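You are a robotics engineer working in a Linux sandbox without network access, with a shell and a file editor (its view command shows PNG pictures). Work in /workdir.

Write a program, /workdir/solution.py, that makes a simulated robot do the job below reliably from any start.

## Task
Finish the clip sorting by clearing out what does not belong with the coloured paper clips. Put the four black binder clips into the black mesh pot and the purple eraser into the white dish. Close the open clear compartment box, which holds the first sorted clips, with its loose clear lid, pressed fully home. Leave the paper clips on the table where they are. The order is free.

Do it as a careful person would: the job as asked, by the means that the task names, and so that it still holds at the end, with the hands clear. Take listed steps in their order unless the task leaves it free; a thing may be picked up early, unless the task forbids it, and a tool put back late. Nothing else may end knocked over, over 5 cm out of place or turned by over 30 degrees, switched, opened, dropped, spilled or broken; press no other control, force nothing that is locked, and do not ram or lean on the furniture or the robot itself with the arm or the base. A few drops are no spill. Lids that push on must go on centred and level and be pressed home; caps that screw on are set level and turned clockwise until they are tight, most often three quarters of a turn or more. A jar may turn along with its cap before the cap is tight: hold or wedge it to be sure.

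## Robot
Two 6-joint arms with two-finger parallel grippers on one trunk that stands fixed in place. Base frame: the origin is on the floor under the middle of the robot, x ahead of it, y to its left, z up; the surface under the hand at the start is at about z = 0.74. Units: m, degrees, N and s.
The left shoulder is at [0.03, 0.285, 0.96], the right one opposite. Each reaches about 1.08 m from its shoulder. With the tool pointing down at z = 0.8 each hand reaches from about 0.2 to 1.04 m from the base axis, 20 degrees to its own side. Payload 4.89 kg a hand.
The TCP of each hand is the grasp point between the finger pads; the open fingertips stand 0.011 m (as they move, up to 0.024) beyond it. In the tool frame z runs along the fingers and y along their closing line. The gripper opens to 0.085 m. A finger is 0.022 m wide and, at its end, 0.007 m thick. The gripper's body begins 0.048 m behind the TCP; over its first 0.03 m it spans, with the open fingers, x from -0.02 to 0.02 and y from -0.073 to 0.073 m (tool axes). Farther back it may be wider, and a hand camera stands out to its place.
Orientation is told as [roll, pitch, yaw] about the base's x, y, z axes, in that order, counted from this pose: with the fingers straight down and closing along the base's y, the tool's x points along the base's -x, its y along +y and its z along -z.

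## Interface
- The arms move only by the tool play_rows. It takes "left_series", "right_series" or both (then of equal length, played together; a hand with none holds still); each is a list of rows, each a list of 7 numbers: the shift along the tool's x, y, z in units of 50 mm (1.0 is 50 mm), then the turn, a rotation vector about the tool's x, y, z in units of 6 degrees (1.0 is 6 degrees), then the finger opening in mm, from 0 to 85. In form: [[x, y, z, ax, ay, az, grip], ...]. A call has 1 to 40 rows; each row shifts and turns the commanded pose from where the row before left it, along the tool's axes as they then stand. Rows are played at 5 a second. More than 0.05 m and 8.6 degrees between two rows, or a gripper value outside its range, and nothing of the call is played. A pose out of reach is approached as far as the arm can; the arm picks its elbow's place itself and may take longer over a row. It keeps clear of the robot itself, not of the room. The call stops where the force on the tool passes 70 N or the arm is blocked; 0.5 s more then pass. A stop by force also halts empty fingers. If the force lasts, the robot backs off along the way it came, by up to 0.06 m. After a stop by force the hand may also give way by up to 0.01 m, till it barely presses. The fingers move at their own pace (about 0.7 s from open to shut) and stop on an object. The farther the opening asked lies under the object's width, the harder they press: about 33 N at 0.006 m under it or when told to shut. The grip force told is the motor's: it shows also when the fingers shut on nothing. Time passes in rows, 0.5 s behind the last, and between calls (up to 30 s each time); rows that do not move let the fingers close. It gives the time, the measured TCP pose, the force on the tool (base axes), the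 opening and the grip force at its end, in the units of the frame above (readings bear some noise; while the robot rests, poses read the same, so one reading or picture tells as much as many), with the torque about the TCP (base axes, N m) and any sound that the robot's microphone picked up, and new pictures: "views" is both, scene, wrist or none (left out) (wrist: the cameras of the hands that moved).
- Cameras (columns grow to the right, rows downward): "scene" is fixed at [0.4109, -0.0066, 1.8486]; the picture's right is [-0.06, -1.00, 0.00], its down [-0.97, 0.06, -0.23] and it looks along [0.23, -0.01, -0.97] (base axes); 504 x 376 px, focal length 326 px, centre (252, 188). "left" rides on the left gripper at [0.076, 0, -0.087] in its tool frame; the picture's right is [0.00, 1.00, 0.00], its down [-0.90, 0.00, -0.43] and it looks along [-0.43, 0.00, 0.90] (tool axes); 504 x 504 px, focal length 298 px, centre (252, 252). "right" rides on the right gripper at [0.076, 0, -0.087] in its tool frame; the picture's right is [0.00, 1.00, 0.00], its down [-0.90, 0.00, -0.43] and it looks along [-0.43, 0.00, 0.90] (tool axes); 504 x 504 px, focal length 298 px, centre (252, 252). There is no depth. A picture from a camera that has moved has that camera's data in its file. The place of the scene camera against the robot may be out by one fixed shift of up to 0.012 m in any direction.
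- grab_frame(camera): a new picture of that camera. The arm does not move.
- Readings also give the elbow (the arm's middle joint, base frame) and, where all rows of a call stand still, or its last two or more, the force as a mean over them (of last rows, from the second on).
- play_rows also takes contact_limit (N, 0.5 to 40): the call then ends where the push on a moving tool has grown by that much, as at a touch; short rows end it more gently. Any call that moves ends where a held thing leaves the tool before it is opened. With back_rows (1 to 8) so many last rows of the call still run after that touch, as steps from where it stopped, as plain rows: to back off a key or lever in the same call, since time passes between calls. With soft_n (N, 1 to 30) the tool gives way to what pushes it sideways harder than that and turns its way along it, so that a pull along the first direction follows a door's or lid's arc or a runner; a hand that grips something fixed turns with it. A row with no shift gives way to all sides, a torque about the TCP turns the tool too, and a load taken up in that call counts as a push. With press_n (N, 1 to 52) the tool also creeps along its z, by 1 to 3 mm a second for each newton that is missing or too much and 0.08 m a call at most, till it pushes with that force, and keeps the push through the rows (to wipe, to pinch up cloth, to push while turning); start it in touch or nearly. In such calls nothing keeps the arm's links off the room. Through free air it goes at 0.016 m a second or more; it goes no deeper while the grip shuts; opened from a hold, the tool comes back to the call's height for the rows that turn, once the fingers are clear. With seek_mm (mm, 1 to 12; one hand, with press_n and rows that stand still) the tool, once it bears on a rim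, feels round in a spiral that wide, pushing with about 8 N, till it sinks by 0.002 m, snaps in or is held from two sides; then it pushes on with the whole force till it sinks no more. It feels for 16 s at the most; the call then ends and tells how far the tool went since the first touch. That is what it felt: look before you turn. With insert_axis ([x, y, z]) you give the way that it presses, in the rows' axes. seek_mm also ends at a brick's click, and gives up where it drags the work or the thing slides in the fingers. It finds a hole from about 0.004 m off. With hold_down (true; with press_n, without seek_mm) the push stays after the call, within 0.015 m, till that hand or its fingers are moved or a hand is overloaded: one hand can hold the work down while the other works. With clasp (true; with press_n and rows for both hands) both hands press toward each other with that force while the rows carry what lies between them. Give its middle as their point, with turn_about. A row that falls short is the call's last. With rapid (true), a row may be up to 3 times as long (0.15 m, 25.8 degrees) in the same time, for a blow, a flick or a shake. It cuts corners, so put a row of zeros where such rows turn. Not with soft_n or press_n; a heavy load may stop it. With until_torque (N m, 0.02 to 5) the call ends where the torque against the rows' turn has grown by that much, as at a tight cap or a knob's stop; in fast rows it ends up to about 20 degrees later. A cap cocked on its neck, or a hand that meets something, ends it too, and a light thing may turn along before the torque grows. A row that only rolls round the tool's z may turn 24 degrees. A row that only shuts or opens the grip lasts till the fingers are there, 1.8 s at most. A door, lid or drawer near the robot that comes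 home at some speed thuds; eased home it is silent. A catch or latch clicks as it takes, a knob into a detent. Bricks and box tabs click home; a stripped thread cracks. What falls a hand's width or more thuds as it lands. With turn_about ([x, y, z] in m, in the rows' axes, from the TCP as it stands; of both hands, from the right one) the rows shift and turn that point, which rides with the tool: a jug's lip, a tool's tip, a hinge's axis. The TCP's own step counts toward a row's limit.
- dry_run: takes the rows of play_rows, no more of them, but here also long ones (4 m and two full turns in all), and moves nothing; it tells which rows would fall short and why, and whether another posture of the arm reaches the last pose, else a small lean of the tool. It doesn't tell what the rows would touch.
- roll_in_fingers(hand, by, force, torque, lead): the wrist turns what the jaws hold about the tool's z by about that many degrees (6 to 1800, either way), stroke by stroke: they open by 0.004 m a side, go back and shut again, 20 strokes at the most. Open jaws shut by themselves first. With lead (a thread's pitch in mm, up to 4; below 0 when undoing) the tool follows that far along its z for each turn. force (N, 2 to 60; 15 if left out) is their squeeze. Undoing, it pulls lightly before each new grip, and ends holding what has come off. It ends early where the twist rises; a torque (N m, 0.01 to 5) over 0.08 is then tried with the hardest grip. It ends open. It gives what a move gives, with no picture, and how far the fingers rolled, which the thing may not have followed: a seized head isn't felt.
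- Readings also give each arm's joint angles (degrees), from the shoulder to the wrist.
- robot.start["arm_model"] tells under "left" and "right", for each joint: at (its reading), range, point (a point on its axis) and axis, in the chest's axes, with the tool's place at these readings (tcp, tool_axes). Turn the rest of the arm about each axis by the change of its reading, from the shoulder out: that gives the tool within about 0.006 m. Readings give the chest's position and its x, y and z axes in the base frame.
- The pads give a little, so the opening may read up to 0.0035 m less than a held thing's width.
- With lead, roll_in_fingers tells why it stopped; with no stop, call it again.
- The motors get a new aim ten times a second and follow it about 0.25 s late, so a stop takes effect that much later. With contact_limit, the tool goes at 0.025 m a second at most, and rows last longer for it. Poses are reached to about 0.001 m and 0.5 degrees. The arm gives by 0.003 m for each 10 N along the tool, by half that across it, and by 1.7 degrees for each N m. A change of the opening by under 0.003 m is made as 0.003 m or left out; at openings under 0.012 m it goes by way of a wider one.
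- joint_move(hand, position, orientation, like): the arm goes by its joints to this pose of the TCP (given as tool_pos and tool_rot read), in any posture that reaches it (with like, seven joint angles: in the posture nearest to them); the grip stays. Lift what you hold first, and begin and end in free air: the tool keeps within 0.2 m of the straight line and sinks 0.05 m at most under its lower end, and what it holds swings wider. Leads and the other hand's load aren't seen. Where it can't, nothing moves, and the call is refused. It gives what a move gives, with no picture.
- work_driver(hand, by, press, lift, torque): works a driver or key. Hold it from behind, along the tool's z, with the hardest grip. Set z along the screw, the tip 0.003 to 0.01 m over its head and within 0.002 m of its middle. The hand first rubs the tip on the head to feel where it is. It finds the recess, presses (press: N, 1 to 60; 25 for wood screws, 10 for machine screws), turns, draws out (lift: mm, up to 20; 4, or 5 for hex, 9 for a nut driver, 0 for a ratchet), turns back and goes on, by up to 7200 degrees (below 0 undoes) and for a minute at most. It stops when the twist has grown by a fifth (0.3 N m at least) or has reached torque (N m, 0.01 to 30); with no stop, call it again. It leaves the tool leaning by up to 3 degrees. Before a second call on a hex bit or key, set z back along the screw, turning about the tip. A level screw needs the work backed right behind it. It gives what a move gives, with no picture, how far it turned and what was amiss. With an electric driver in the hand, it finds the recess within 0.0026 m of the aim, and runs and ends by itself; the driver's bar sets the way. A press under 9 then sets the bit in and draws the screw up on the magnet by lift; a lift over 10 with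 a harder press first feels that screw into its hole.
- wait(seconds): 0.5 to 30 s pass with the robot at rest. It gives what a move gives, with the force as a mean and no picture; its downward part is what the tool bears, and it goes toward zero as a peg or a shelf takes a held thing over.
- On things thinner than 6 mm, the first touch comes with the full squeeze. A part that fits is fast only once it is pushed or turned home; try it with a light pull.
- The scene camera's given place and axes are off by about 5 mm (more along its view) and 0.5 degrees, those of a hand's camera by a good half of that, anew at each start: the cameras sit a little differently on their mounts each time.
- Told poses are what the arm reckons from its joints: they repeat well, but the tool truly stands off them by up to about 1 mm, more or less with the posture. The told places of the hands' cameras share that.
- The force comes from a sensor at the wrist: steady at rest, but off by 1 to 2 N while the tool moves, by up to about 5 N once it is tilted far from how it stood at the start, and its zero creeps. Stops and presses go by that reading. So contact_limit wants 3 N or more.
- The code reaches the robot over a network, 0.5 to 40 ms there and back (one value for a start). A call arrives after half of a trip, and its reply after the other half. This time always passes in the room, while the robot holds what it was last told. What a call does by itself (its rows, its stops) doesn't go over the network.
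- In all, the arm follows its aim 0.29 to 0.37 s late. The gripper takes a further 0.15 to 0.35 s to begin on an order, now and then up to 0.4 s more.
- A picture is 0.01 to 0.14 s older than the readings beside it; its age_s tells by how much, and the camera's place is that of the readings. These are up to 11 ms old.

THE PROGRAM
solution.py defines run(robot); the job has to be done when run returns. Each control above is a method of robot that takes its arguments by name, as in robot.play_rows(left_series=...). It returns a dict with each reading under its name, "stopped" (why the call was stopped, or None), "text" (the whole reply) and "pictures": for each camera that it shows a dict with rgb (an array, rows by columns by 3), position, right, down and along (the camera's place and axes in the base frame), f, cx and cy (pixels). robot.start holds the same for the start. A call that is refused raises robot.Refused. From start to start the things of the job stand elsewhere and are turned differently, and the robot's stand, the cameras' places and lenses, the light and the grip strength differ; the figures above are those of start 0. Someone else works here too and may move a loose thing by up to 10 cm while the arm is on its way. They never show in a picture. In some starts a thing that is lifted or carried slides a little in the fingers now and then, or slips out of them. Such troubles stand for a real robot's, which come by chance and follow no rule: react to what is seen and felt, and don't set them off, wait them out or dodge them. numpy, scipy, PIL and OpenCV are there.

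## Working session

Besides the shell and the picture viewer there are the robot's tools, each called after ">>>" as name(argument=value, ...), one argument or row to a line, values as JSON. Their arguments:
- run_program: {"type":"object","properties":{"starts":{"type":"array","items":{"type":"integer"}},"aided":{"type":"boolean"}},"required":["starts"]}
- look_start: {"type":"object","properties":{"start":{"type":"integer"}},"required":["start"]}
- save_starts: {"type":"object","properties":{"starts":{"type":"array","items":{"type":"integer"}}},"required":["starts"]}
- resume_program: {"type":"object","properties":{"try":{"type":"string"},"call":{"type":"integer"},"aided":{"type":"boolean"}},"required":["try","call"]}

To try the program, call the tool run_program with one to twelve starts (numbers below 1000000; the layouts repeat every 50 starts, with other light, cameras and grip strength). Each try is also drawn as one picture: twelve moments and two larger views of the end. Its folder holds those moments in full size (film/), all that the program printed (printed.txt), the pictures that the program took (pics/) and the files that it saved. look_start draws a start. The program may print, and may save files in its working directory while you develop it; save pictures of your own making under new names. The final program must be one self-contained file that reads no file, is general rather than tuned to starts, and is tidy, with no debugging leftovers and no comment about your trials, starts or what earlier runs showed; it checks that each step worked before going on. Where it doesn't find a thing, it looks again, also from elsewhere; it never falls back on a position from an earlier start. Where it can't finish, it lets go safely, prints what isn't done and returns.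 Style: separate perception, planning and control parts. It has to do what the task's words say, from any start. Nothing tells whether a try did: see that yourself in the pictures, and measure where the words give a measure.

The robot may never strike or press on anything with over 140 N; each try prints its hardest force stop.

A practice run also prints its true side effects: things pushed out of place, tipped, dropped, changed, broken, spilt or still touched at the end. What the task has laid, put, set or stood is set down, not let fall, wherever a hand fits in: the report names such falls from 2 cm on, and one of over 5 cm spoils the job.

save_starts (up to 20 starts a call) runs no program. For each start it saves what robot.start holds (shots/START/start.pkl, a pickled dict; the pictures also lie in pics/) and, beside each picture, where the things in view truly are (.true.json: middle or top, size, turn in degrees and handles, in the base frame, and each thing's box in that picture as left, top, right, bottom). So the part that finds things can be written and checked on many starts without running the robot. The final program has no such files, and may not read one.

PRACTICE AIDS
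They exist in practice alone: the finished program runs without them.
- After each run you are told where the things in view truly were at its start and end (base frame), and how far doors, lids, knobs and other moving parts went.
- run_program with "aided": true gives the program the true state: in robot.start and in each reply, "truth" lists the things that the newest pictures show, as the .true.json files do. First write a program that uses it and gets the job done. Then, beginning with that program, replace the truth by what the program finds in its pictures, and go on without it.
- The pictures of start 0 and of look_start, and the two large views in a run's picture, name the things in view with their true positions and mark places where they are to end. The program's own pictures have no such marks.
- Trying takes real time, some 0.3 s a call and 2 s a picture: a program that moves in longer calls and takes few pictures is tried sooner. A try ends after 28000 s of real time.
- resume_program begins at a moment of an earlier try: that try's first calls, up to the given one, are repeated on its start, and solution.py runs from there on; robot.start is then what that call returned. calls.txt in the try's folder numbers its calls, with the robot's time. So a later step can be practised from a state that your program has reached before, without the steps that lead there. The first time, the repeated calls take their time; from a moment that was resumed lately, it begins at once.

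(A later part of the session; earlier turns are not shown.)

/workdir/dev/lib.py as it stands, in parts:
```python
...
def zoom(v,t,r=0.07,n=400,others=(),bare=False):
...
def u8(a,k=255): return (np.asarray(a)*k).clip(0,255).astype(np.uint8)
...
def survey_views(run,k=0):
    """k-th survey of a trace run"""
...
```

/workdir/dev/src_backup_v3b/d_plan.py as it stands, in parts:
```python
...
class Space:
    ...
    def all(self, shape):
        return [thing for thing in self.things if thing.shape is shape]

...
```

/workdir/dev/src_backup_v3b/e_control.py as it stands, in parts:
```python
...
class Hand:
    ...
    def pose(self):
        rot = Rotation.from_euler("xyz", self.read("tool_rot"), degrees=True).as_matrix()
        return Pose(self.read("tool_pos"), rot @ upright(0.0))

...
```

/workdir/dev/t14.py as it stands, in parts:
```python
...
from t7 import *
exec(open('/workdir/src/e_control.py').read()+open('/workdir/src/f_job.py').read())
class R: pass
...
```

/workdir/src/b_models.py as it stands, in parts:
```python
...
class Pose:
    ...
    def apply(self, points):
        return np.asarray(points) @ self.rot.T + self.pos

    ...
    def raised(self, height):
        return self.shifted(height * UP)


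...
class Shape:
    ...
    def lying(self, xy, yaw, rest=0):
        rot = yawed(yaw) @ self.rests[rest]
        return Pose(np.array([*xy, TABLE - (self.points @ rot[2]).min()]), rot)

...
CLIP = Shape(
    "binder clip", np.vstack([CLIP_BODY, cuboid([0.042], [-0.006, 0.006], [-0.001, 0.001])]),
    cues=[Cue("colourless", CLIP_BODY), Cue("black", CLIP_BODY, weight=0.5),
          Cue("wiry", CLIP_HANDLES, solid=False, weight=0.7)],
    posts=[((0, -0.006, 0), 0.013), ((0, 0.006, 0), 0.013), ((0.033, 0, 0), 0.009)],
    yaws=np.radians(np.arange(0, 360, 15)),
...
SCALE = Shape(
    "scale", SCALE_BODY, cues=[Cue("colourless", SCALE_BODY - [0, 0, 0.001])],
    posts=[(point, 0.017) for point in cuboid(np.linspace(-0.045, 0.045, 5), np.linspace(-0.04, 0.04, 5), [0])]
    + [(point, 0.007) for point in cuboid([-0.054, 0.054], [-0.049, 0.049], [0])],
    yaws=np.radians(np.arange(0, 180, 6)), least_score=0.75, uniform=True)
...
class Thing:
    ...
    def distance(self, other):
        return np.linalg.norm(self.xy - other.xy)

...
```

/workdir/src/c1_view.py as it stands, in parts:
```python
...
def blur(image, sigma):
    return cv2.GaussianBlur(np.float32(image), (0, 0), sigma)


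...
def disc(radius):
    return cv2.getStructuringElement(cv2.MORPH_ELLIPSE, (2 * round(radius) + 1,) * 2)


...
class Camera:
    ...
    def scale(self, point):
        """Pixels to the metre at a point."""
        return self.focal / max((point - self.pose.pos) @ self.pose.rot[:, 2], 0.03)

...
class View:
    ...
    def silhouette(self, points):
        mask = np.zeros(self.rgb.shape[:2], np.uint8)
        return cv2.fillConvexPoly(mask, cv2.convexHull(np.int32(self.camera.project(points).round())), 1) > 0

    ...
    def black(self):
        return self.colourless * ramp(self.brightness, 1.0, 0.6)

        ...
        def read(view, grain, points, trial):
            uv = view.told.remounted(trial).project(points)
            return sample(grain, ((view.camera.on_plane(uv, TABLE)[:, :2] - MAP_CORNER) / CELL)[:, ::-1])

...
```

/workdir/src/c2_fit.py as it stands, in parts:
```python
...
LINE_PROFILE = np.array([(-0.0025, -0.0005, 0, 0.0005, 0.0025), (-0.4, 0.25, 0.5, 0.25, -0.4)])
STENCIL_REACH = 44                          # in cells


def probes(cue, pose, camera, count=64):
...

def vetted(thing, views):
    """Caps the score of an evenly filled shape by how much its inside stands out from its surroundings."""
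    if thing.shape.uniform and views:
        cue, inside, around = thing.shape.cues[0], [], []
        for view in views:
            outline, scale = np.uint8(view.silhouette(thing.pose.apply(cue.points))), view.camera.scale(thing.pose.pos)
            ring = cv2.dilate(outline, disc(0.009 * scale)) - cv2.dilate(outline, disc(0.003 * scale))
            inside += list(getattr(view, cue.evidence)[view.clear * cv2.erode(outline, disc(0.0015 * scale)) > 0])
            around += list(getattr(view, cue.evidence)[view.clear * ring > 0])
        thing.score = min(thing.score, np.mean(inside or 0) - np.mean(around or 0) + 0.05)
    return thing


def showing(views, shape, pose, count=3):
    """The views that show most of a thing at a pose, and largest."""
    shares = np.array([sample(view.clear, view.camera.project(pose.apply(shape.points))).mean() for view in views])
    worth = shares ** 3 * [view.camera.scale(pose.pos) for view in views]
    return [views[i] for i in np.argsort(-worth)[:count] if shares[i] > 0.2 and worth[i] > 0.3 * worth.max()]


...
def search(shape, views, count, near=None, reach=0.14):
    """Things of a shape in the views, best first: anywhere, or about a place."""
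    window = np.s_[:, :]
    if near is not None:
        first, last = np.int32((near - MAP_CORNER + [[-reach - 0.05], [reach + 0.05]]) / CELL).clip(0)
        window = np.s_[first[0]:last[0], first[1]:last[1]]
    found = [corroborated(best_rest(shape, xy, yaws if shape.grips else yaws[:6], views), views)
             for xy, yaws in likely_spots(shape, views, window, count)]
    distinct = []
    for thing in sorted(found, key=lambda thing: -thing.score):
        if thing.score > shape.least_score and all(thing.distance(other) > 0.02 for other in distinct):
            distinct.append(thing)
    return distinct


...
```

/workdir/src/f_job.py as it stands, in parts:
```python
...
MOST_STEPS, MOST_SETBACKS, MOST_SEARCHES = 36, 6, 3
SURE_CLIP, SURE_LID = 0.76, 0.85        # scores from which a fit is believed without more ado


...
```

```bash
cd /workdir; cat src/d_plan.py
```

```text
# ====================================================================== planning

ROLL_LIMIT, LEAST_BEND, MOST_BEND = np.radians([171, 9, 155])
LOW_CLUTTER = 0.03              # height left free for things that are not tracked
LINK_MARGIN = 0.015             # more room for the arm's links than for the hand, since their touch is not felt
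LOAD_MARGIN = 0.003             # how far off a held thing may be from where it is seen
RELAY_COST = 3.0                # what a second grasp is worth, against crowded or stretched poses
SLIDE_COST = 4.0                # the same for drawing a thing out of a tight place first
SLIDE = 0.07                    # how far it is drawn
GRASP_SLACK = 0.016             # how much wider than a thing the fingers come down
LEAST_CONTACT = 30              # square millimetres of each pad that have to bear on a thing
POT_DIP = 0.024                 # how far the fingertips fit into the pot
POT_BERTH = 0.2                 # a low hand keeps this far from the pot, which someone may have moved
HOVER = 0.045                   # height of the last look before a grasp or a release
RIM = TABLE + POT_HEIGHT
OVER_RIM = RIM + 0.035          # the lowest the hand passes over the pot
ABOVE_ALL = RIM + 0.06          # from here it can go sideways whatever has happened
TRAVEL_HEIGHTS = (0, 0.1, 0.15, 0.19, 0.24, 0.34)
ALL_YAWS = np.radians(np.arange(0, 360, 7.5))


class Arm:
    """Closed-form kinematics of one arm with its elbow up, measured from the robot's own model."""

    def __init__(self, model, chest):
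        point, axis = np.array(model["point"]) + chest, np.array(model["axis"])
        normal, hinge = axis[1], axis[5]
        centre = point[5] + hinge * (hinge @ (point[6] - point[5]))
        self.base = np.array([*point[0, :2], point[1, 2]])
        self.side = np.sign(self.base[1])
        self.upper = np.linalg.norm(np.cross(point[3] - point[1], normal))
        self.fore = np.linalg.norm(np.cross(point[4] - point[3], normal))
        self.offset = normal @ (centre - point[0])
        self.wrist = abs(hinge @ (centre - point[4]))
        self.tool = np.linalg.norm(model["tcp"] + chest - centre)

    def _wrist_axes(self, pos, axis):
        centre = pos - self.tool * axis
        x, y = (centre - self.base)[:, :2].T
        heading = np.arctan2(y, x) - np.arcsin(np.clip(self.offset / np.hypot(x, y), -1, 1))
        normal = yawed(heading)[:, :, 1]
        return centre, normal, unit(np.cross(axis, normal))

    def roll(self, pos, rot):
        """Angle of the last joint."""
        hinge = self._wrist_axes(pos, rot[:, :, 2])[2]
        return np.arctan2((hinge * rot[:, :, 1]).sum(1), -(hinge * rot[:, :, 0]).sum(1))

    def rotation(self, pos, axis, roll):
        """The tool's axes, given its pointing direction and the angle of the last joint."""
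        hinge = self._wrist_axes(pos, axis)[2]
        x = -np.cos(roll)[:, None] * hinge - np.sin(roll)[:, None] * np.cross(axis, hinge)
        return np.stack([x, np.cross(axis, x), axis], axis=2)

    def links(self, pos, rot):
        """The elbow's bend (0 where out of reach) and balls that cover forearm and wrist."""
        centre, normal, hinge = self._wrist_axes(pos, rot[:, :, 2])
        inner = centre - self.wrist * hinge
        outer = inner - self.offset * normal
        span = np.linalg.norm(outer - self.base, axis=1, keepdims=True)
        line = (outer - self.base) / span
        cosine = (span[:, 0] ** 2 - self.upper ** 2 - self.fore ** 2) / (2 * self.upper * self.fore)
        along = (span ** 2 + self.upper ** 2 - self.fore ** 2) / (2 * span)
        rise = np.sqrt(np.maximum(self.upper ** 2 - along ** 2, 0))
        elbow = self.base + along * line + rise * np.cross(line, normal)
        forearm = [elbow + share * (outer - elbow) for share in (0.25, 0.5, 0.75)]
        balls = np.stack(forearm + [outer + 0.01 * self.side * normal, inner, centre], axis=1)
        return np.arccos(np.clip(cosine, -1, 1)), np.dstack([balls, np.full(balls.shape[:2], 0.05)])


@dataclass
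class Space:
    """What is known of the room: the map of the table and the things on it."""
    table: TableMap
    things: list

    def without(self, *things):
        return Space(self.table, [thing for thing in self.things if thing not in things])

    def all(self, shape):
        return [thing for thing in self.things if thing.shape is shape]

    def one(self, shape):
        return next(iter(self.all(shape)), None)

    def gap(self, balls):
        """Least distance from each set of balls to the things."""
        posts = np.array([post for thing in self.things for post in thing.posts()])
        if not len(posts):
            return np.ones(len(balls))
        aside = np.linalg.norm(balls[..., None, :2] - posts[:, :2], axis=-1) - posts[:, 2]
        above = balls[..., None, 2] - posts[:, 3]
        return (box_distance(aside, above) - balls[..., None, 3]).min((-1, -2))

    def bare_under(self, points):
        """Distance from the spot under each point to anything on the table, or to its edge."""
        spots = np.column_stack([points[:, :2], np.tile([TABLE, 0], (len(points), 1))])
        return np.minimum(self.table.bare_around(points), self.gap(spots[:, None]))


def carried(balls, pos, rot):
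    """Balls given in the tool frame, at each of the poses."""
    centres = np.einsum("nij,kj->nki", rot, balls[:, :3]) + pos[:, None]
    return np.dstack([centres, np.broadcast_to(balls[:, 3], centres.shape[:2])])


def shortfall(value, wanted, scale):
    return (np.maximum(wanted - value, 0) / scale) ** 2


def pose_cost(arm, space, pos, rot, fingers, finger_room=0.005):
    """How unwelcome each tool pose is: infinite where the arm cannot take it or would hit something.

    fingers are the balls that cover the fingers and their load; they want finger_room around them.
    """
    cost = np.full(len(pos), np.inf)
    bend, links = arm.links(pos, rot)
    some = (bend > LEAST_BEND) & (bend < MOST_BEND) & (abs(arm.roll(pos, rot)) < ROLL_LIMIT)
    if some.any():
        opening = 2 * (fingers[0, 1] - fingers[0, 3])
        rest = np.concatenate([carried(hand_balls(opening), pos[some], rot[some]), links[some]], axis=1)
        finger_gap, rest_gap = space.gap(carried(fingers, pos[some], rot[some])), space.gap(rest)
        height = (rest[..., 2] - rest[..., 3]).min(1) - TABLE
        margins = np.repeat([0, LINK_MARGIN], [rest.shape[1] - links.shape[1], links.shape[1]])
        room = (space.table.room_around(rest[..., :3]) - rest[..., 3] - margins).min(1)
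        total = (shortfall(bend[some], np.radians(30), np.radians(15))
                 + shortfall(finger_gap, finger_room, 0.6 * finger_room) + shortfall(rest_gap, 0.025, 0.01)
                 + shortfall(height, LOW_CLUTTER, 0.006)
                 + shortfall(room, 0.045, 0.018) + shortfall(room, 0.015, 0.006))
        cost[some] = np.where((finger_gap > -0.002) & (rest_gap > 0.004) & (height > 0.015), total, np.inf)
    return cost


def stay_cost(arm, space, pos, rot, opening, hover=HOVER):
    """The cost of coming down to each pose from the look above it."""
    return np.maximum(*(pose_cost(arm, space, pos + rise * UP, rot, finger_balls(opening)) for rise in (0, hover)))


def reach_cost(arm, space, pos, rot, opening):
    """The same for an empty hand, which looks with its fingers wide open."""
    look = pose_cost(arm, space, pos + HOVER * UP, rot, finger_balls(FULL_OPENING))
    return np.maximum(stay_cost(arm, space, pos, rot, opening), look)


def upright(yaw):
    """The tool pointing down; at yaw 0 the camera is on the robot's side."""
    return yawed(yaw) @ np.diag([-1.0, 1.0, -1.0])


def leaning(yaws, leans, tips=(0.0,)):
    """Tool axes for all mixes of yaw, lean about the closing line, and tipping of that line."""
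    yaw, lean, tip = np.array(list(product(yaws, leans, tips))).T
    return upright(yaw) @ turn(np.outer(tip, [1, 0, 0])) @ turn(np.outer(lean, [0, 1, 0])), lean, tip


@dataclass
class Grasp:
    arm: Arm
    pose: Pose
    width: float
    cost: float
    load: Thing                 # the thing, with its pose in the tool frame

    @property
    def opening(self):
        return min(self.width + GRASP_SLACK, FULL_OPENING)

    @property
    def load_balls(self):
        return np.column_stack([self.load.points, np.zeros(len(self.load.points))])


def lid_grasps(arm, space, lid):
    """All ways to take the lid by its long sides, square to it, with the fingertips just above its lower edge."""
    found = []
    for off_centre, yaw in product((0, -0.02, 0.02), (0, np.pi)):
        hold = Pose(np.array([off_centre, 0, tip_reach(LID_WIDTH) + 0.001]), upright(yaw))
        pose = lid.pose @ hold
        cost = reach_cost(arm, space, pose.pos[None], pose.rot[None], LID_WIDTH + GRASP_SLACK)[0]
        found.append(Grasp(arm, pose, LID_WIDTH, cost + 100 * abs(off_centre), Thing(LID, hold.inverse())))
    return found


def pad_contact(thing, grip, pos, rot):
    """At each tool pose, the area in square millimetres with which the worse placed pad bears on a thing."""
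    faces, areas = thing.shape.body.equations, []
    for side in (-grip.width / 2, grip.width / 2):
        pad = cuboid(np.arange(-10, 11) / 1000, [side], tip_reach(grip.width) - np.arange(0.5, 20) / 1000)
        points = thing.pose.inverse().apply(np.einsum("nij,kj->nki", rot, pad) + pos[:, None])
        areas.append(((points * np.equal(grip.axis, 0)) @ faces[:, :3].T < -faces[:, 3]).all(2).sum(1))
    return np.minimum(*areas)


def grasps(arm, space, thing):
    """All ways for an arm to pinch a small thing, with the fingertips just clear of what it lies on."""
    floor, top = thing.points[:, 2].min(), thing.points[:, 2].max()
    pad = cuboid(np.linspace(-0.01, 0.01, 9), [0], np.linspace(-0.03, 0, 16))
    found = []
    for grip in thing.shape.grips:
        point, axis = thing.pose.apply(grip.point), thing.pose.rot @ grip.axis
        if abs(axis[2]) > 0.3:
            continue
        yaw = np.arctan2(-axis[0], axis[1])
        rot, lean, tip = leaning([yaw, yaw + np.pi], np.radians(np.arange(-45, 46, 5)), np.radians([-10, 0, 10]))
        balls = carried(finger_balls(grip.width), np.zeros((len(rot), 3)), rot)
        height = max(floor + 0.003, point[2] - 0.008) - (balls[..., 2] - balls[..., 3]).min(1)
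        pads = np.einsum("nij,kj->nki", rot, pad + [0, 0, tip_reach(grip.width)])
        touching = 1e-6 + (pads[..., 2] + height[:, None] < min(top, 2 * point[2] - floor))
        patch = (pads * touching[..., None]).sum(1) / touching.sum(1)[:, None]
        pos = np.column_stack([point[:2] - patch[:, :2], height])
        opening = min(grip.width + GRASP_SLACK, FULL_OPENING)
        contact = pad_contact(thing, grip, pos, rot)
        cost = (reach_cost(arm, space, pos, rot, opening) + grip.cost + shortfall(contact, 2 * LEAST_CONTACT, 15)
                + (lean / np.radians(30)) ** 2 + (tip * grip.width / 0.003) ** 2)
        for i in np.flatnonzero(np.isfinite(cost) & (contact > LEAST_CONTACT)):
            pose = Pose(pos[i], rot[i])
            found.append(Grasp(arm, pose, grip.width, cost[i], Thing(thing.shape, pose.inverse() @ thing.pose)))
    return found


def cheapest(pos, rot, cost):
    best = np.argmin(cost)
    return Pose(pos[best], rot[best]), cost[best]


def into_pot(space, grasp, rots=None):
    """The tool upright with the load in the pot's mouth, as deep as the fingers fit, and its cost."""
    outline = np.vstack([grasp.load_balls + [0, 0, 0, LOAD_MARGIN], finger_balls(grasp.width + 0.005)])
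    shifts = cuboid(np.arange(-0.03, 0.03, 0.001), np.arange(-0.015, 0.015, 0.001), [0])
    spread = (np.linalg.norm(outline[:, :2] - shifts[:, None, :2], axis=2) + outline[:, 3]).max(1)
    rot = upright(ALL_YAWS) if rots is None else rots
    height = POT_HEIGHT - POT_DIP + tip_reach(grasp.width)
    pos = space.one(POT).pose.pos + height * UP - rot @ shifts[spread.argmin()]
    cost = stay_cost(grasp.arm, space.without(*space.things), pos, rot, grasp.width, hover=0.06)
    return cheapest(pos, rot, cost + shortfall(POT_INNER_RADIUS - spread.min(), 0.002, 0.002)
                    + roll_change(grasp, pos, rot))


def roll_change(grasp, pos, rot):
    """A slight preference for turning the wrist little on the way."""
    before = grasp.arm.roll(grasp.pose.pos[None], grasp.pose.rot[None])
    return 0.05 * abs(grasp.arm.roll(pos, rot) - before)


def set_down(grasp, rot, xy, floor):
    """Tool places that put the middle of the load over xy with its lowest point on the floor."""
    points = np.einsum("nij,kj->nki", rot, grasp.load.points)
    middle = (points.min(1) + points.max(1)) / 2
    return np.column_stack([xy - middle[:, :2], floor - points[..., 2].min(1)])


def over_dish(dish, balls):
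    """How far each set of balls has to rise to be clear of the dish."""
    out, radius = np.linalg.norm(balls[..., :2] - dish.xy, axis=2), balls[..., 3]
    rise = TABLE + np.interp(out + radius / 2, *DISH_PROFILE) + radius - balls[..., 2]
    return np.where(out - radius < DISH_RADIUS + 0.003, rise, -np.inf).max(1)


def into_dish(space, grasp, rots=None):
    """The tool's pose with the load about level and just short of resting in the dish, and its cost."""
    dish = space.one(DISH)
    rot = leaning(ALL_YAWS, np.radians(np.arange(-60, 21, 5)))[0] if rots is None else rots
    slope = np.arcsin(abs((rot @ grasp.load.pose.rot)[:, 2, 0]).clip(0, 1))
    level = slope <= max(np.radians(25), slope.min())
    rot, slope = rot[level], slope[level]
    pos = set_down(grasp, rot, dish.xy, TABLE)
    pos += np.outer(over_dish(dish, carried(grasp.load_balls, pos, rot)), UP)
    hand = np.vstack([finger_balls(grasp.width + 0.006), hand_balls(grasp.width + 0.006)])
    fall = (over_dish(dish, carried(hand, pos, rot)) + 0.002).clip(0)
    pos += np.outer(fall, UP)
    return cheapest(pos, rot, stay_cost(grasp.arm, space.without(dish), pos, rot, grasp.width) + (fall / 0.007) ** 2
                    + (slope / np.radians(12)) ** 2 + roll_change(grasp, pos, rot))


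def onto_box(space, grasp, rots=None):
    """The tool's pose with the lid home on the box, turned as little as need be, and its cost."""
    box = space.one(BOX)
    homes = [box.pose @ Pose(LID_HOME * UP, yawed(yaw)) @ grasp.load.pose.inverse() for yaw in (0, np.pi)]
    pos, rot = np.array([home.pos for home in homes]), np.array([home.rot for home in homes])
    before = grasp.pose.rot if rots is None else rots[0]
    turning = [2 * angle_between(before, home.rot) for home in homes]
    return cheapest(pos, rot, stay_cost(grasp.arm, space.without(box), pos, rot, grasp.opening) + turning)


def at_corner(home, corner, dip, outward, height):
    """The lid off its home: one corner (a pair of signs) dipped by a share, shifted toward it, and raised."""
    pivot = np.array([*(corner * [BOX_LENGTH / 2, BOX_WIDTH / 2]), LID_DEPTH])
    rot = turn(dip * np.radians([-5.5 * corner[1], 3 * corner[0], 0]))
    return home @ Pose(pivot - rot @ pivot + [*(outward * corner), height], rot)


def onto_table(space, grasp, spot):
    """The tool's pose with the load lying at a spot, and its cost. Small things are best left pointing ahead."""
    rot = yawed(ALL_YAWS) @ grasp.load.shape.settled(grasp.pose @ grasp.load.pose).rot @ grasp.load.pose.rot.T
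    pos = set_down(grasp, rot, spot, TABLE)
    across = abs((rot @ grasp.load.pose.rot)[:, 1, 0]) * (grasp.load.shape is not LID)
    return cheapest(pos, rot, stay_cost(grasp.arm, space, pos, rot, grasp.opening) + roll_change(grasp, pos, rot)
                    + 0.5 * across)


def free_spot(arms, space, near):
    """A bare place on the table that all the arms reach with ease, as close to a point as may be."""
    pos = MAP_POINTS[::10, ::10].reshape(-1, 3) + 0.025 * UP
    pos = pos[space.bare_under(pos) > 0.03]
    if not len(pos):
        return None
    cost = shortfall(space.bare_under(pos), 0.07, 0.012) + 4 * np.linalg.norm(pos[:, :2] - near, axis=1)
    for arm in arms:
        cost += stay_cost(arm, space, pos, upright(np.zeros(len(pos))), FULL_OPENING)
    return pos[cost.argmin(), :2] if np.isfinite(cost.min()) else None


@dataclass
class Plan:
    grasp: Grasp = None
    cost: float = np.inf
    relay_spot: np.ndarray = None       # where the thing is set down for a new grasp, if it has to be
    slide: np.ndarray = None            # the shift by which it is drawn under the shut fingers, if it has to be


def best_plan(options, deliver):
    best = Plan()
    for grasp in sorted(options, key=lambda grasp: grasp.cost):
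        if grasp.cost >= best.cost:
            break
        best = min(best, Plan(grasp, grasp.cost + deliver(grasp)[1]), key=lambda plan: plan.cost)
    return best


def plan_transfer(arms, space, thing, deliver, may_relay=True):
    """The best way to take a thing to its goal: with one grasp, or with two by way of a free spot."""
    space = space.without(thing)
    propped = thing.shape is LID and thing.pose.pos[2] > TABLE + 0.003
    around = space.without(*space.all(BOX)) if propped else space
    options = [grasp for arm in arms for grasp in (lid_grasps if thing.shape is LID else grasps)(arm, around, thing)]
    direct = Plan() if propped else best_plan(options, lambda grasp: deliver(space, grasp))
    spot = free_spot(arms, space, thing.xy) if may_relay and direct.cost > RELAY_COST else None
    if spot is None:
        return direct
    first = best_plan(options, lambda grasp: onto_table(space, grasp, spot))
    if first.cost + RELAY_COST >= direct.cost:
        return direct
    laid = Thing(thing.shape, onto_table(space, first.grasp, spot)[0] @ first.grasp.load.pose)
    total = first.cost + RELAY_COST + plan_transfer(arms, space, laid, deliver, may_relay=False).cost
    return Plan(first.grasp, total, spot) if total < direct.cost else direct


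def slide_shifts(space, thing):
    """The shift to each of six sides that best draws a thing onto bare table, and its cost.

    Fingertips that go down a sloping top slip off and leave the thing behind.
    """
    shifts = SLIDE * yawed(ALL_YAWS)[:, :, 0]
    shares = np.linspace(0, 1, 6)[:, None]
    tracks = np.pad(shares[..., None] * shifts, ((0, 0), (0, 0), (0, 1)))[:, :, None]
    gaps = [space.gap(np.pad(thing.points, ((0, 0), (0, 1))) + track) for track in tracks]
    posts = np.array(thing.posts())
    bare = (space.table.bare_around(posts + tracks) - posts[:, 2]).min(2)
    cost = (shortfall(np.min(gaps, axis=0), np.minimum(gaps[0], 0.01), 0.001) + shortfall(gaps[-1], 0.06, 0.03)
            + shortfall(bare, np.minimum(0.06 * shares, 0.03), 0.004).max(0))
    cost[shifts @ thing.pose.rot @ thing.shape.downhill > 0] = np.inf
    sides = np.split(np.arange(len(shifts)), 6)
    best = [side[np.argmin(cost[side] + 0.01 * abs(side - side.mean()))] for side in sides]
    return list(zip(shifts[best], cost[best]))


def plan_slides(arms, space, thing):
    """Ways to draw a low thing over the table. The shut fingers lean, so that one edge bears on its middle."""
    if thing.points[:, 2].max() > TABLE + 0.025:
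        return []
    leans = np.outer([-1, 1], np.radians([18, 27, 36, 45])).ravel()
    rot, lean, tip = leaning(ALL_YAWS[::2], leans, np.radians([-20, 0, 20]))
    tips = carried(finger_balls(0.0), np.zeros((len(rot), 3)), rot)
    lowest = tips[..., 2:3] < tips[..., 2:3].min(1, keepdims=True) + 0.001
    touch = (tips[..., :3] * lowest).sum(1) / lowest.sum(1) - 0.004 * UP
    pos = np.array([*thing.xy, thing.points[:, 2].max()]) - touch
    slant = (lean ** 2 + 2 * tip ** 2) / np.radians(40) ** 2
    plans = []
    for arm in arms:
        at_start = reach_cost(arm, space, pos, rot, 0.0)
        for shift, crowding in slide_shifts(space, thing):
            at_end = stay_cost(arm, space, pos + shift, rot, 0.0)
            pose, cost = cheapest(pos, rot, np.maximum(at_start, at_end) + slant + crowding)
            grasp = Grasp(arm, pose, 0.0, cost, Thing(thing.shape, pose.inverse() @ thing.pose))
            plans.append(Plan(grasp, cost, slide=shift))
    return plans


def plan_pick(arms, space, thing, deliver, slides_in_vain):
    """What to do first with a thing: take it as it lies, or draw it to where it is taken more easily."""
    best, around = plan_transfer(arms, space, thing, deliver), space.without(thing)
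    slide_cost = SLIDE_COST * 3 ** min(slides_in_vain, 3)
    slides = plan_slides(arms, around, thing) if best.cost > slide_cost else []
    for plan in sorted(slides, key=lambda plan: plan.cost):
        plan.cost += slide_cost
        if plan.cost < best.cost:
            plan.cost += plan_transfer(arms, around, Thing(thing.shape, thing.pose.shifted(plan.slide)), deliver).cost
            best = min(best, plan, key=lambda plan: plan.cost)
    return best


def between(arm, start, goal, shares):
    """Places and axes on the way between two poses. The wrist rolls the way that stays within its range."""
    pos, rot = np.array([start.pos, goal.pos]), np.array([start.rot, goal.rot])
    mix = np.column_stack([1 - shares, shares])
    return mix @ pos, arm.rotation(mix @ pos, unit(mix @ rot[:, :, 2]), mix @ arm.roll(pos, rot))


def path_cost(arm, space, keys, fingers, loaded):
    """Short paths are preferred, well clear of the pot; loads are carried low, over bare table."""
    shares = np.linspace(0.1, 1, 10)
    pos, rot = map(np.concatenate, zip(*(between(arm, a, b, shares) for a, b in zip(keys, keys[1:]))))
    crowding = pose_cost(arm, space, pos, rot, fingers, finger_room=0.018).clip(0, 1000)
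    rate = np.full(len(pos), 3.0)
    start = keys[0].pos
    for pot in space.all(POT):
        berth = POT_BERTH if start[2] > RIM else min(POT_BERTH, np.linalg.norm(start[:2] - pot.xy) - 0.001)
        rate += 20 * (np.linalg.norm(pos[:, :2] - pot.xy, axis=1) < berth) * (pos[:, 2] < OVER_RIM)
    if loaded:
        rate += 20 * shortfall(space.bare_under(pos).clip(0), 0.04, 0.04) + 15 * (pos[:, 2] - TABLE)
    steps = np.diff(pos, axis=0, prepend=start[None]) * [1, 1, 0.3]
    return crowding.max() + crowding.mean() + rate @ np.linalg.norm(steps, axis=1)


def plan_path(arm, space, start, goal, opening, grasp=None):
    """Poses that lead to a goal: straight, or by two points between which the wrist turns."""
    fingers = np.vstack([finger_balls(opening)] + ([grasp.load_balls] if grasp else []))
    line = (goal.pos - start.pos) * [1, 1, 0]
    aside = np.cross(UP, line) / (np.linalg.norm(line) + 0.01)
    inward = unit((arm.base * [1, 0, 0] - start.pos - line / 2) * [1, 1, 0])
    detours = [k * aside for k in (0, -0.08, 0.08, -0.16, 0.16)] + [0.1 * inward, 0.2 * inward]
    ends = np.array([start.pos, goal.pos])
    rots = np.array([start.rot, goal.rot])
    rolls = arm.roll(ends, rots)
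    paths = [[start, goal]]
    profiles = [(shares, (height, height)) for shares, height in product([(0, 1), (0.3, 0.7)], TRAVEL_HEIGHTS)]
    profiles += [((share, share + 0.12), (0, goal.pos[2] - TABLE)) for share in (0.3, 0.5)]
    for (shares, heights), detour in product(profiles, detours):
        vias = start.pos + np.outer(shares, line) + detour
        vias[:, 2] = np.maximum(TABLE + np.array(heights), ends[:, 2].min())
        paths.append([start, *map(Pose, vias, arm.rotation(vias, rots[:, :, 2], rolls)), goal])
    return min(paths, key=lambda keys: path_cost(arm, space, keys, fingers, grasp is not None))[1:]


def timed(arm, start, goal, longest_shift, widest_turn):
    """Poses, one for each row, that ease from start to goal."""
    rot = between(arm, start, goal, np.linspace(0, 1, 13))[1]
    swing = 12 * max(angle_between(a, b) for a, b in zip(rot, rot[1:]))
    count = int(np.ceil(1.5 * max(np.linalg.norm(goal.pos - start.pos) / longest_shift, swing / widest_turn, 1e-3)))
    time = np.arange(1, count + 1) / count
    return [Pose(*pose) for pose in zip(*between(arm, start, goal, time ** 2 * (3 - 2 * time)))]


def beside_pot(space, goal):
    """Whether a pose lies under the pot's rim and within its berth."""
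    return goal.pos[2] < RIM and any(np.linalg.norm(goal.pos[:2] - pot.xy) < POT_BERTH for pot in space.all(POT))


def lookout(arm, space, goal):
    """A pose over a goal from which the camera sees as much as may be of what the hand will come down on."""
    pos = np.array([[*goal.pos[:2], ABOVE_ALL], [*goal.apply([0.04, 0, 0])[:2], ABOVE_ALL + 0.03]])
    rot = np.array([goal.rot, goal.rot])
    return cheapest(pos, rot, pose_cost(arm, space, pos, rot, finger_balls(FULL_OPENING)) + [1, 0])[0]


def overview(x, y, height, yaw=0.0, lean=0.0):
    return Pose(np.array([x, y, TABLE + height]), upright(np.radians(yaw)) @ turn([0, np.radians(lean), 0]))


def survey_poses(side, round_):
    """Poses from which one hand sees its half of the table from all sides; they differ from round to round."""
    ahead, inward = [(0, 0), (0.03, 0.06), (-0.04, 0.03)][round_ % 3]
    wide = [overview(0.40, 0.36 * side, 0.48), overview(0.56, 0.32 * side, 0.48)]
    close = [(0.62, 0.13, 0.34, 0, 0), (0.79, 0.11, 0.34, 0, 0), (0.84, 0.11, 0.34, 0, -15),
             (0.72, 0.11, 0.36, 90, 0), (0.54, 0.14, 0.24, -80, 0), (0.43, 0.16, 0.34, 0, 0)]
    return wide + [overview(x + ahead, (y - inward) * side, height, yaw * side, lean)
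                   for x, y, height, yaw, lean in close]


def parked(side):
    return overview(0.34, 0.42 * side, 0.46)
```

```bash
cd /workdir; cat src/e_control.py; cat dev/carry.py dev/clear.py dev/droplog.py
```

```text
# ======================================================================= control

ROW_TIME, ROW_SHIFT, ROW_TURN, MOST_ROWS = 0.2, 0.05, np.radians(6), 40
FREE_SPEED, CARRY_SPEED, NEAR_SPEED = 0.22, 0.14, 0.06
TURN_SPEED = np.radians(38)


class Setback(Exception):
    """A step did not work out; the job has to look again and try anew."""


class Hand:
    """One arm with its gripper and its camera."""

    def __init__(self, robot, name):
        self.robot, self.name = robot, name
        self.arm = Arm(robot.start["arm_model"][name], np.array(robot.start["chest position"]))
        self.reading = robot.start
        self.aim = self.pose                # the commanded pose, from which rows go on
        self.opening = FULL_OPENING         # as asked
        self.grasp = None                   # while it holds something
        self.mount_error = np.zeros(6)
        self.snapped = False                # whether a snap was heard while it pressed on something

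    def read(self, quantity):
        return np.array(self.reading[f"{self.name}_{quantity}"], float)

    @property
    def pose(self):
        rot = Rotation.from_euler("xyz", self.read("tool_rot"), degrees=True).as_matrix()
        return Pose(self.read("tool_pos"), rot @ upright(0.0))

    @property
    def width(self):
        return float(self.read("gripper_width"))

    @property
    def load(self):
        """The held thing where it is now."""
        return Thing(self.grasp.load.shape, self.pose @ self.grasp.load.pose)

    @property
    def lost_load(self):
        """Whether the fingers have closed past the width of what they held."""
        return self.grasp is not None and self.width < self.grasp.width - 0.005

    def miss(self, goal):
        return np.linalg.norm(self.pose.pos - goal.pos) + 0.05 * angle_between(self.pose.rot, goal.rot)

    def _call(self, control, **arguments):
        try:
            return control(**arguments)
        except self.robot.Refused as refusal:
            raise Setback(f"the robot refused a call: {refusal}") from refusal

    def look(self):
        picture = self._call(self.robot.grab_frame, camera=self.name)["pictures"][self.name]
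        return View(picture, self.pose, self.width).corrected(self.mount_error)

    def _play(self, steps, **options):
        """Plays steps given in the tool's own frame, and tells whether they all ran."""
        rows = [[*(step.pos / ROW_SHIFT).tolist(), *(Rotation.from_matrix(step.rot).as_rotvec() / ROW_TURN).tolist(),
                 1000 * float(self.opening)] for step in steps]
        for first in range(0, len(rows), MOST_ROWS):
            series = {f"{self.name}_series": rows[first:first + MOST_ROWS]}
            self.reading = self._call(self.robot.play_rows, **series, **options)
            self.aim = reduce(Pose.__matmul__, steps[first:first + MOST_ROWS], self.aim)
            if self.reading["stopped"] or "press_n" in options or self.miss(self.aim) > 0.003:
                self.aim = self.pose
            if options:
                self.snapped |= bool(re.search(r"^heard.*snap", self.reading["text"], re.MULTILINE))
            if self.lost_load:
                raise Setback(f"the {self.grasp.load.shape.name} slipped from the fingers")
            if self.reading["stopped"]:
                return False
        return True

    def _steps(self, goals, speed):
        poses = [self.aim]
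        for goal in goals:
            poses += timed(self.arm, poses[-1], goal, speed * ROW_TIME, TURN_SPEED * ROW_TIME)
        return [before.inverse() @ after for before, after in zip(poses, poses[1:])]

    def move(self, *goals, speed=NEAR_SPEED, tolerance=0.002):
        """Goes through the poses and makes sure that it has come to the last."""
        for _ in range(3):
            if not self._play(self._steps(goals, speed)):
                raise Setback(f"the {self.name} arm was stopped: {self.reading['stopped']}")
            if not tolerance < self.miss(goals[-1]) < 0.03:
                break
            self.aim, goals, speed = self.pose, goals[-1:], NEAR_SPEED
        if self.miss(goals[-1]) > tolerance + 0.004:
            raise Setback(f"the {self.name} arm fell short of its pose")

    def rise(self, height, speed=NEAR_SPEED):
        self.move(self.pose.raised(height), speed=speed, tolerance=0.006)

    def feel(self, goal, force=4.0, speed=0.025):
        """Creeps toward a pose, and tells whether it touched something on the way."""
        return not self._play(self._steps([goal], speed), contact_limit=force)

    def press(self, force):
        """Pushes along the fingers."""
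        self._play([STILL] * 6, press_n=force)

    def set_opening(self, opening):
        self.opening = np.clip(opening, 0, FULL_OPENING)
        self._play([STILL] * 2)

    def close_on(self, grasp):
        """Shuts the fingers, and tells whether they stopped at the width of the thing."""
        self.set_opening(grasp.width - 0.009)
        if abs(self.width - grasp.width) < 0.0035:
            self.grasp = grasp
        return self.grasp is not None

    def let_go(self, spread):
        self.grasp = None
        self.set_opening(self.width + spread)


import sys,re,ast,glob
for run in sorted(sum([glob.glob(f'runs/{a}*') for a in sys.argv[1:]],[])):
    L=open(run+'/log.txt').read().split('\n');out=[]
    for i,l in enumerate(L):
        if l.startswith('plan_path') and any(x.startswith('find_in_hand') for x in L[i-2:i]) and not any(x.startswith('SETB') for x in L[i-2:i]):
            p=ast.literal_eval(l[10:l.rindex(']')+1]);n=[x for x in L[i-2:i] if x.startswith('find_in_hand')][0][13]
            out.append(f"{n}{round(100*(max(q[2] for q in p)-0.74))}")
    print(run[5:],' '.join(out))
import sys,pickle,glob,time
import lib
from wall import *
src=open('/workdir/src/d_plan.py').read()
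OLD="+ shortfall(room, 0.045, 0.018) + shortfall(room, 0.015, 0.006))"
variant=sys.argv[1]
if variant!='now':
    assert OLD in src
    src=src.replace(OLD,"+ "+variant+")")
exec(src)
def gap_on(arm,keys,off,opening):
    pos,rot=map(np.concatenate,zip(*(between(arm,a,b,np.linspace(0,1,12)) for a,b in zip(keys,keys[1:]))))
    return wall_gaps(arm,pos,rot,off,opening).min()
def simulate(f,rng=None):
    s=int(f.split('start')[1][:-4]); off=offset(s%50)
    room,bare,_=pickle.load(open(f,'rb')); tm=TableMap(room,bare)
    things=true_things(s); tm.unmark(things)
    arms=arms_of(s); sp=Space(tm,things)
    at={a:parked(a.side) for a in arms}
    out=[];worst=1;relays=slides=fails=0
    def go(arm,goal,opening,grasp=None):
        keys=[at[arm]]+plan_path(arm,sp,at[arm],goal,opening,grasp); at[arm]=goal
        return gap_on(arm,keys,off,opening)
    def dip(arm,goal,opening): return gap_on(arm,[at[arm],goal],off,opening)
    for shape,target,deliver in((CLIP,POT,into_pot),(ERASER,DISH,into_dish)):
        for thing in sorted(sp.all(shape),key=sp.one(target).distance):
            txt='';g=1
            for _ in range(5):
                plan=plan_pick(arms,sp,thing,deliver,0)
                if plan.grasp is None: txt+='NONE';fails+=1;break
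                gr=plan.grasp;arm=gr.arm
                for o in arms:
                    if o is not arm and at[o].pos[2]<1.15: g=min(g,go(o,parked(o.side),FULL_OPENING))
                g=min(g,go(arm,gr.pose.raised(HOVER),FULL_OPENING),dip(arm,gr.pose,gr.opening))
                txt+=('L' if arm.side>0 else 'R')+'%.0f'%plan.cost
                if plan.slide is not None:
                    g=min(g,gap_on(arm,[gr.pose,gr.pose.shifted(plan.slide)],off,0.0)); at[arm]=at[arm].shifted(plan.slide)
                    thing.pose=thing.pose.shifted(plan.slide);txt+='~';slides+=1;continue
                sp.things.remove(thing)
                goal=(deliver(sp,gr) if plan.relay_spot is None else onto_table(sp,gr,plan.relay_spot))[0]
                g=min(g,go(arm,goal.raised(HOVER),gr.width,gr),dip(arm,goal,gr.opening))
                if plan.relay_spot is None: break
                thing=Thing(shape,shape.settled(goal@gr.load.pose));sp.things.append(thing);txt+='>';relays+=1
            out.append(txt+(' W%.0f'%(g*1000) if g<0.04 else ''));worst=min(worst,g)
    return worst,relays,slides,fails,' | '.join(out)
res=[]
for f in sorted(glob.glob('/workdir/dev/maps/*.pkl')):
    r=simulate(f);res.append(r[:4]);print(f.split('/')[-1][:-4],'%.0f'%(r[0]*1000),r[4],flush=True)
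res=np.array(res);print('SUM gaps',(np.sort(res[:,0])[:12]*1000).round(),'relays,slides,fails',res[:,1:].sum(0))
import sys,re
for run in sys.argv[1:]:
    print('==',run);L=open(f'runs/{run}/log.txt').read().split('\n');on=False;k=0;lastt=''
    for i,l in enumerate(L):
        if 'truth box lid' in l: lastt=l.strip()[14:]
        if 'truth compartment' in l: lastb=l.strip()[22:]
        if l.startswith('DROP'): print(l)
        if l.startswith('SETBACK') and 'dropped' not in l: print('   ',l)
        if l.startswith('find_again lid') and ', 0.74]' not in l or (l.startswith('find_again lid') and 'relay [' in ''.join(x for x in L[i-12:i] if x.startswith('plan_pick'))):
            print('   lid',lastt,'box',lastb,'| fit',l[15:].split(' moved')[0])
            out=[]
            for m in L[i+1:i+9]:
                g=re.match(r"  #(\d+) t\S+ (\w) rows\d+ (\{.*?\})? \[(.*?)\] \[(.*?)\] w(\S+) F\[(.*?)\] M\[.*?\] ?(stopped)?",m)
                if g: out.append(f"#{g[1]} z{g[4].split(', ')[2]} w{g[6]} Fz{g[7].split(', ')[2]}{' STOP' if g[8] else ''}")
            print('       ',' | '.join(out[1:5]))
        if l.startswith('find_in_hand') and float(l.split()[2])<0.6: print('    low',l[:90],lastt)
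```

```bash
cd /workdir; python3 - <<'E'
import re
p='src/c2_fit.py';s=open(p).read()
old=s[s.index('def vetted(thing, views):'):s.index('def showing(')]
new='''def patch(view, thing, growth):
    """The pixels that a thing's first cue covers, with its outline moved out or in by some length."""
    outline = np.uint8(view.silhouette(thing.pose.apply(thing.shape.cues[0].points)))
    change = cv2.dilate if growth > 0 else cv2.erode
    return view.clear * change(outline, disc(abs(growth) * view.camera.scale(thing.pose.pos))) > 0


def vetted(thing, views):
    """Caps the score of an evenly filled shape by how much its inside stands out from its surroundings."""
    if thing.shape.uniform and views:
        inside, around = [], []
        for view in views:
            evidence = getattr(view, thing.shape.cues[0].evidence)
            inside += list(evidence[patch(view, thing, -0.0015)])
            around += list(evidence[patch(view, thing, 0.009) & ~patch(view, thing, 0.003)])
        thing.score = min(thing.score, np.mean(inside or 0) - np.mean(around or 0) + 0.05)
    return thing


def is_credible(thing, views):
    """Whether a fit is good enough. A heap of paper clips fits a binder clip in part, but is black in no view."""
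    if thing.shape is CLIP and CLIP.least_score < thing.score < SURE_CLIP:
        return any(np.mean(list(view.black[patch(view, thing, -0.0015)]) or 0) > 0.78
                   for view in showing(views, CLIP, thing.pose, 6))
    return thing.score > thing.shape.least_score


'''
s=s.replace(old,new)
s=s.replace("if thing.score > shape.least_score and all(thing.distance(other) > 0.02 for other in distinct):","if is_credible(thing, views) and all(thing.distance(other) > 0.02 for other in distinct):")
s=s.replace("STENCIL_REACH = 44                          # in cells\n","STENCIL_REACH = 44                          # in cells\nSURE_CLIP, SURE_LID = 0.76, 0.85            # scores from which a fit is believed without more ado\n")
open(p,'w').write(s)
p='src/f_job.py';s=open(p).read()
s=s.replace("SURE_CLIP, SURE_LID = 0.76, 0.85        # scores from which a fit is believed without more ado\n","")
open(p,'w').write(s)
E
cd dev; cat > t61.py <<'E'
from lib import *
rows=[]
for a in sys.argv[1:]:
    run,k=a.split(':');V=survey_views(run,int(k));sc=search(SCALE,V,4)[0]
    S=showing(V,SCALE,sc.pose,4)
    t=Thing(CLIP,CLIP.lying(sc.xy-[0.04,0],0).raised(0.02))
    def z(v,a):
        u=copy(v);u.rgb=np.dstack([u8(a)]*3) if a.ndim==2 else u8(a,1);return zoom(u,t,0.075,200,bare=True)
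    r=[z(v,255*(v.rgb/255.)**0.6*1.2) for v in S]+[z(v,blur(v.rgb,0.6)[...,2]/130) for v in S]
    r+=[r[0]*0]*(8-len(r));rows.append(np.hstack(r))
cv2.imwrite('../view/z.png',np.vstack(rows))
E
for r in 412 416 418 419; do echo $r; grep -n -E "^DROP|^STOCK" ../runs/063_start$r/log.txt | cut -c1-60 | tr '\n' ';'; echo; done; python3 t61.py 063_start414:2 063_start416:3 063_start418:3 063_start419:4 063_start412:5 063_start410:0
```

```text
412
50:STOCK 25s ;101:DROP binder clip [-0.053  0.033] 0.064;153:STOCK 26s ;233:DROP binder clip [-0.018  0.06 ] 0.069;286:STOCK 25s ;374:DROP binder clip [0.042 0.016] 0.05;429:STOCK 22s ;579:STOCK 18s ;630:STOCK 19s ;
416
50:STOCK 26s ;83:DROP binder clip [0.009 0.059] 0.036;136:STOCK 27s ;232:DROP binder clip [-0.034 -0.006] 0.059;284:STOCK 27s ;354:DROP binder clip [0.043 0.034] 0.038;407:STOCK 27s ;475:DROP eraser [0.076 0.032] 0.061;530:STOCK 27s ;614:STOCK 25s ;665:STOCK 26s ;
418
50:STOCK 29s ;86:DROP binder clip [-0.067  0.035] 0.063;136:STOCK 27s ;215:STOCK 27s ;298:DROP binder clip [-0.071  0.03 ] 0.052;350:STOCK 27s ;468:STOCK 28s ;497:DROP binder clip [-0.032  0.039] 0.07;554:STOCK 27s ;623:STOCK 29s ;691:STOCK 27s ;774:STOCK 24s ;838:STOCK 23s ;889:STOCK 21s ;
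419
50:STOCK 27s ;129:DROP binder clip [-0.029  0.043] 0.067;182:STOCK 25s ;300:STOCK 29s ;375:DROP eraser [ 0.065 -0.002] 0.031;429:STOCK 28s ;516:STOCK 22s ;567:STOCK 23s ;
```

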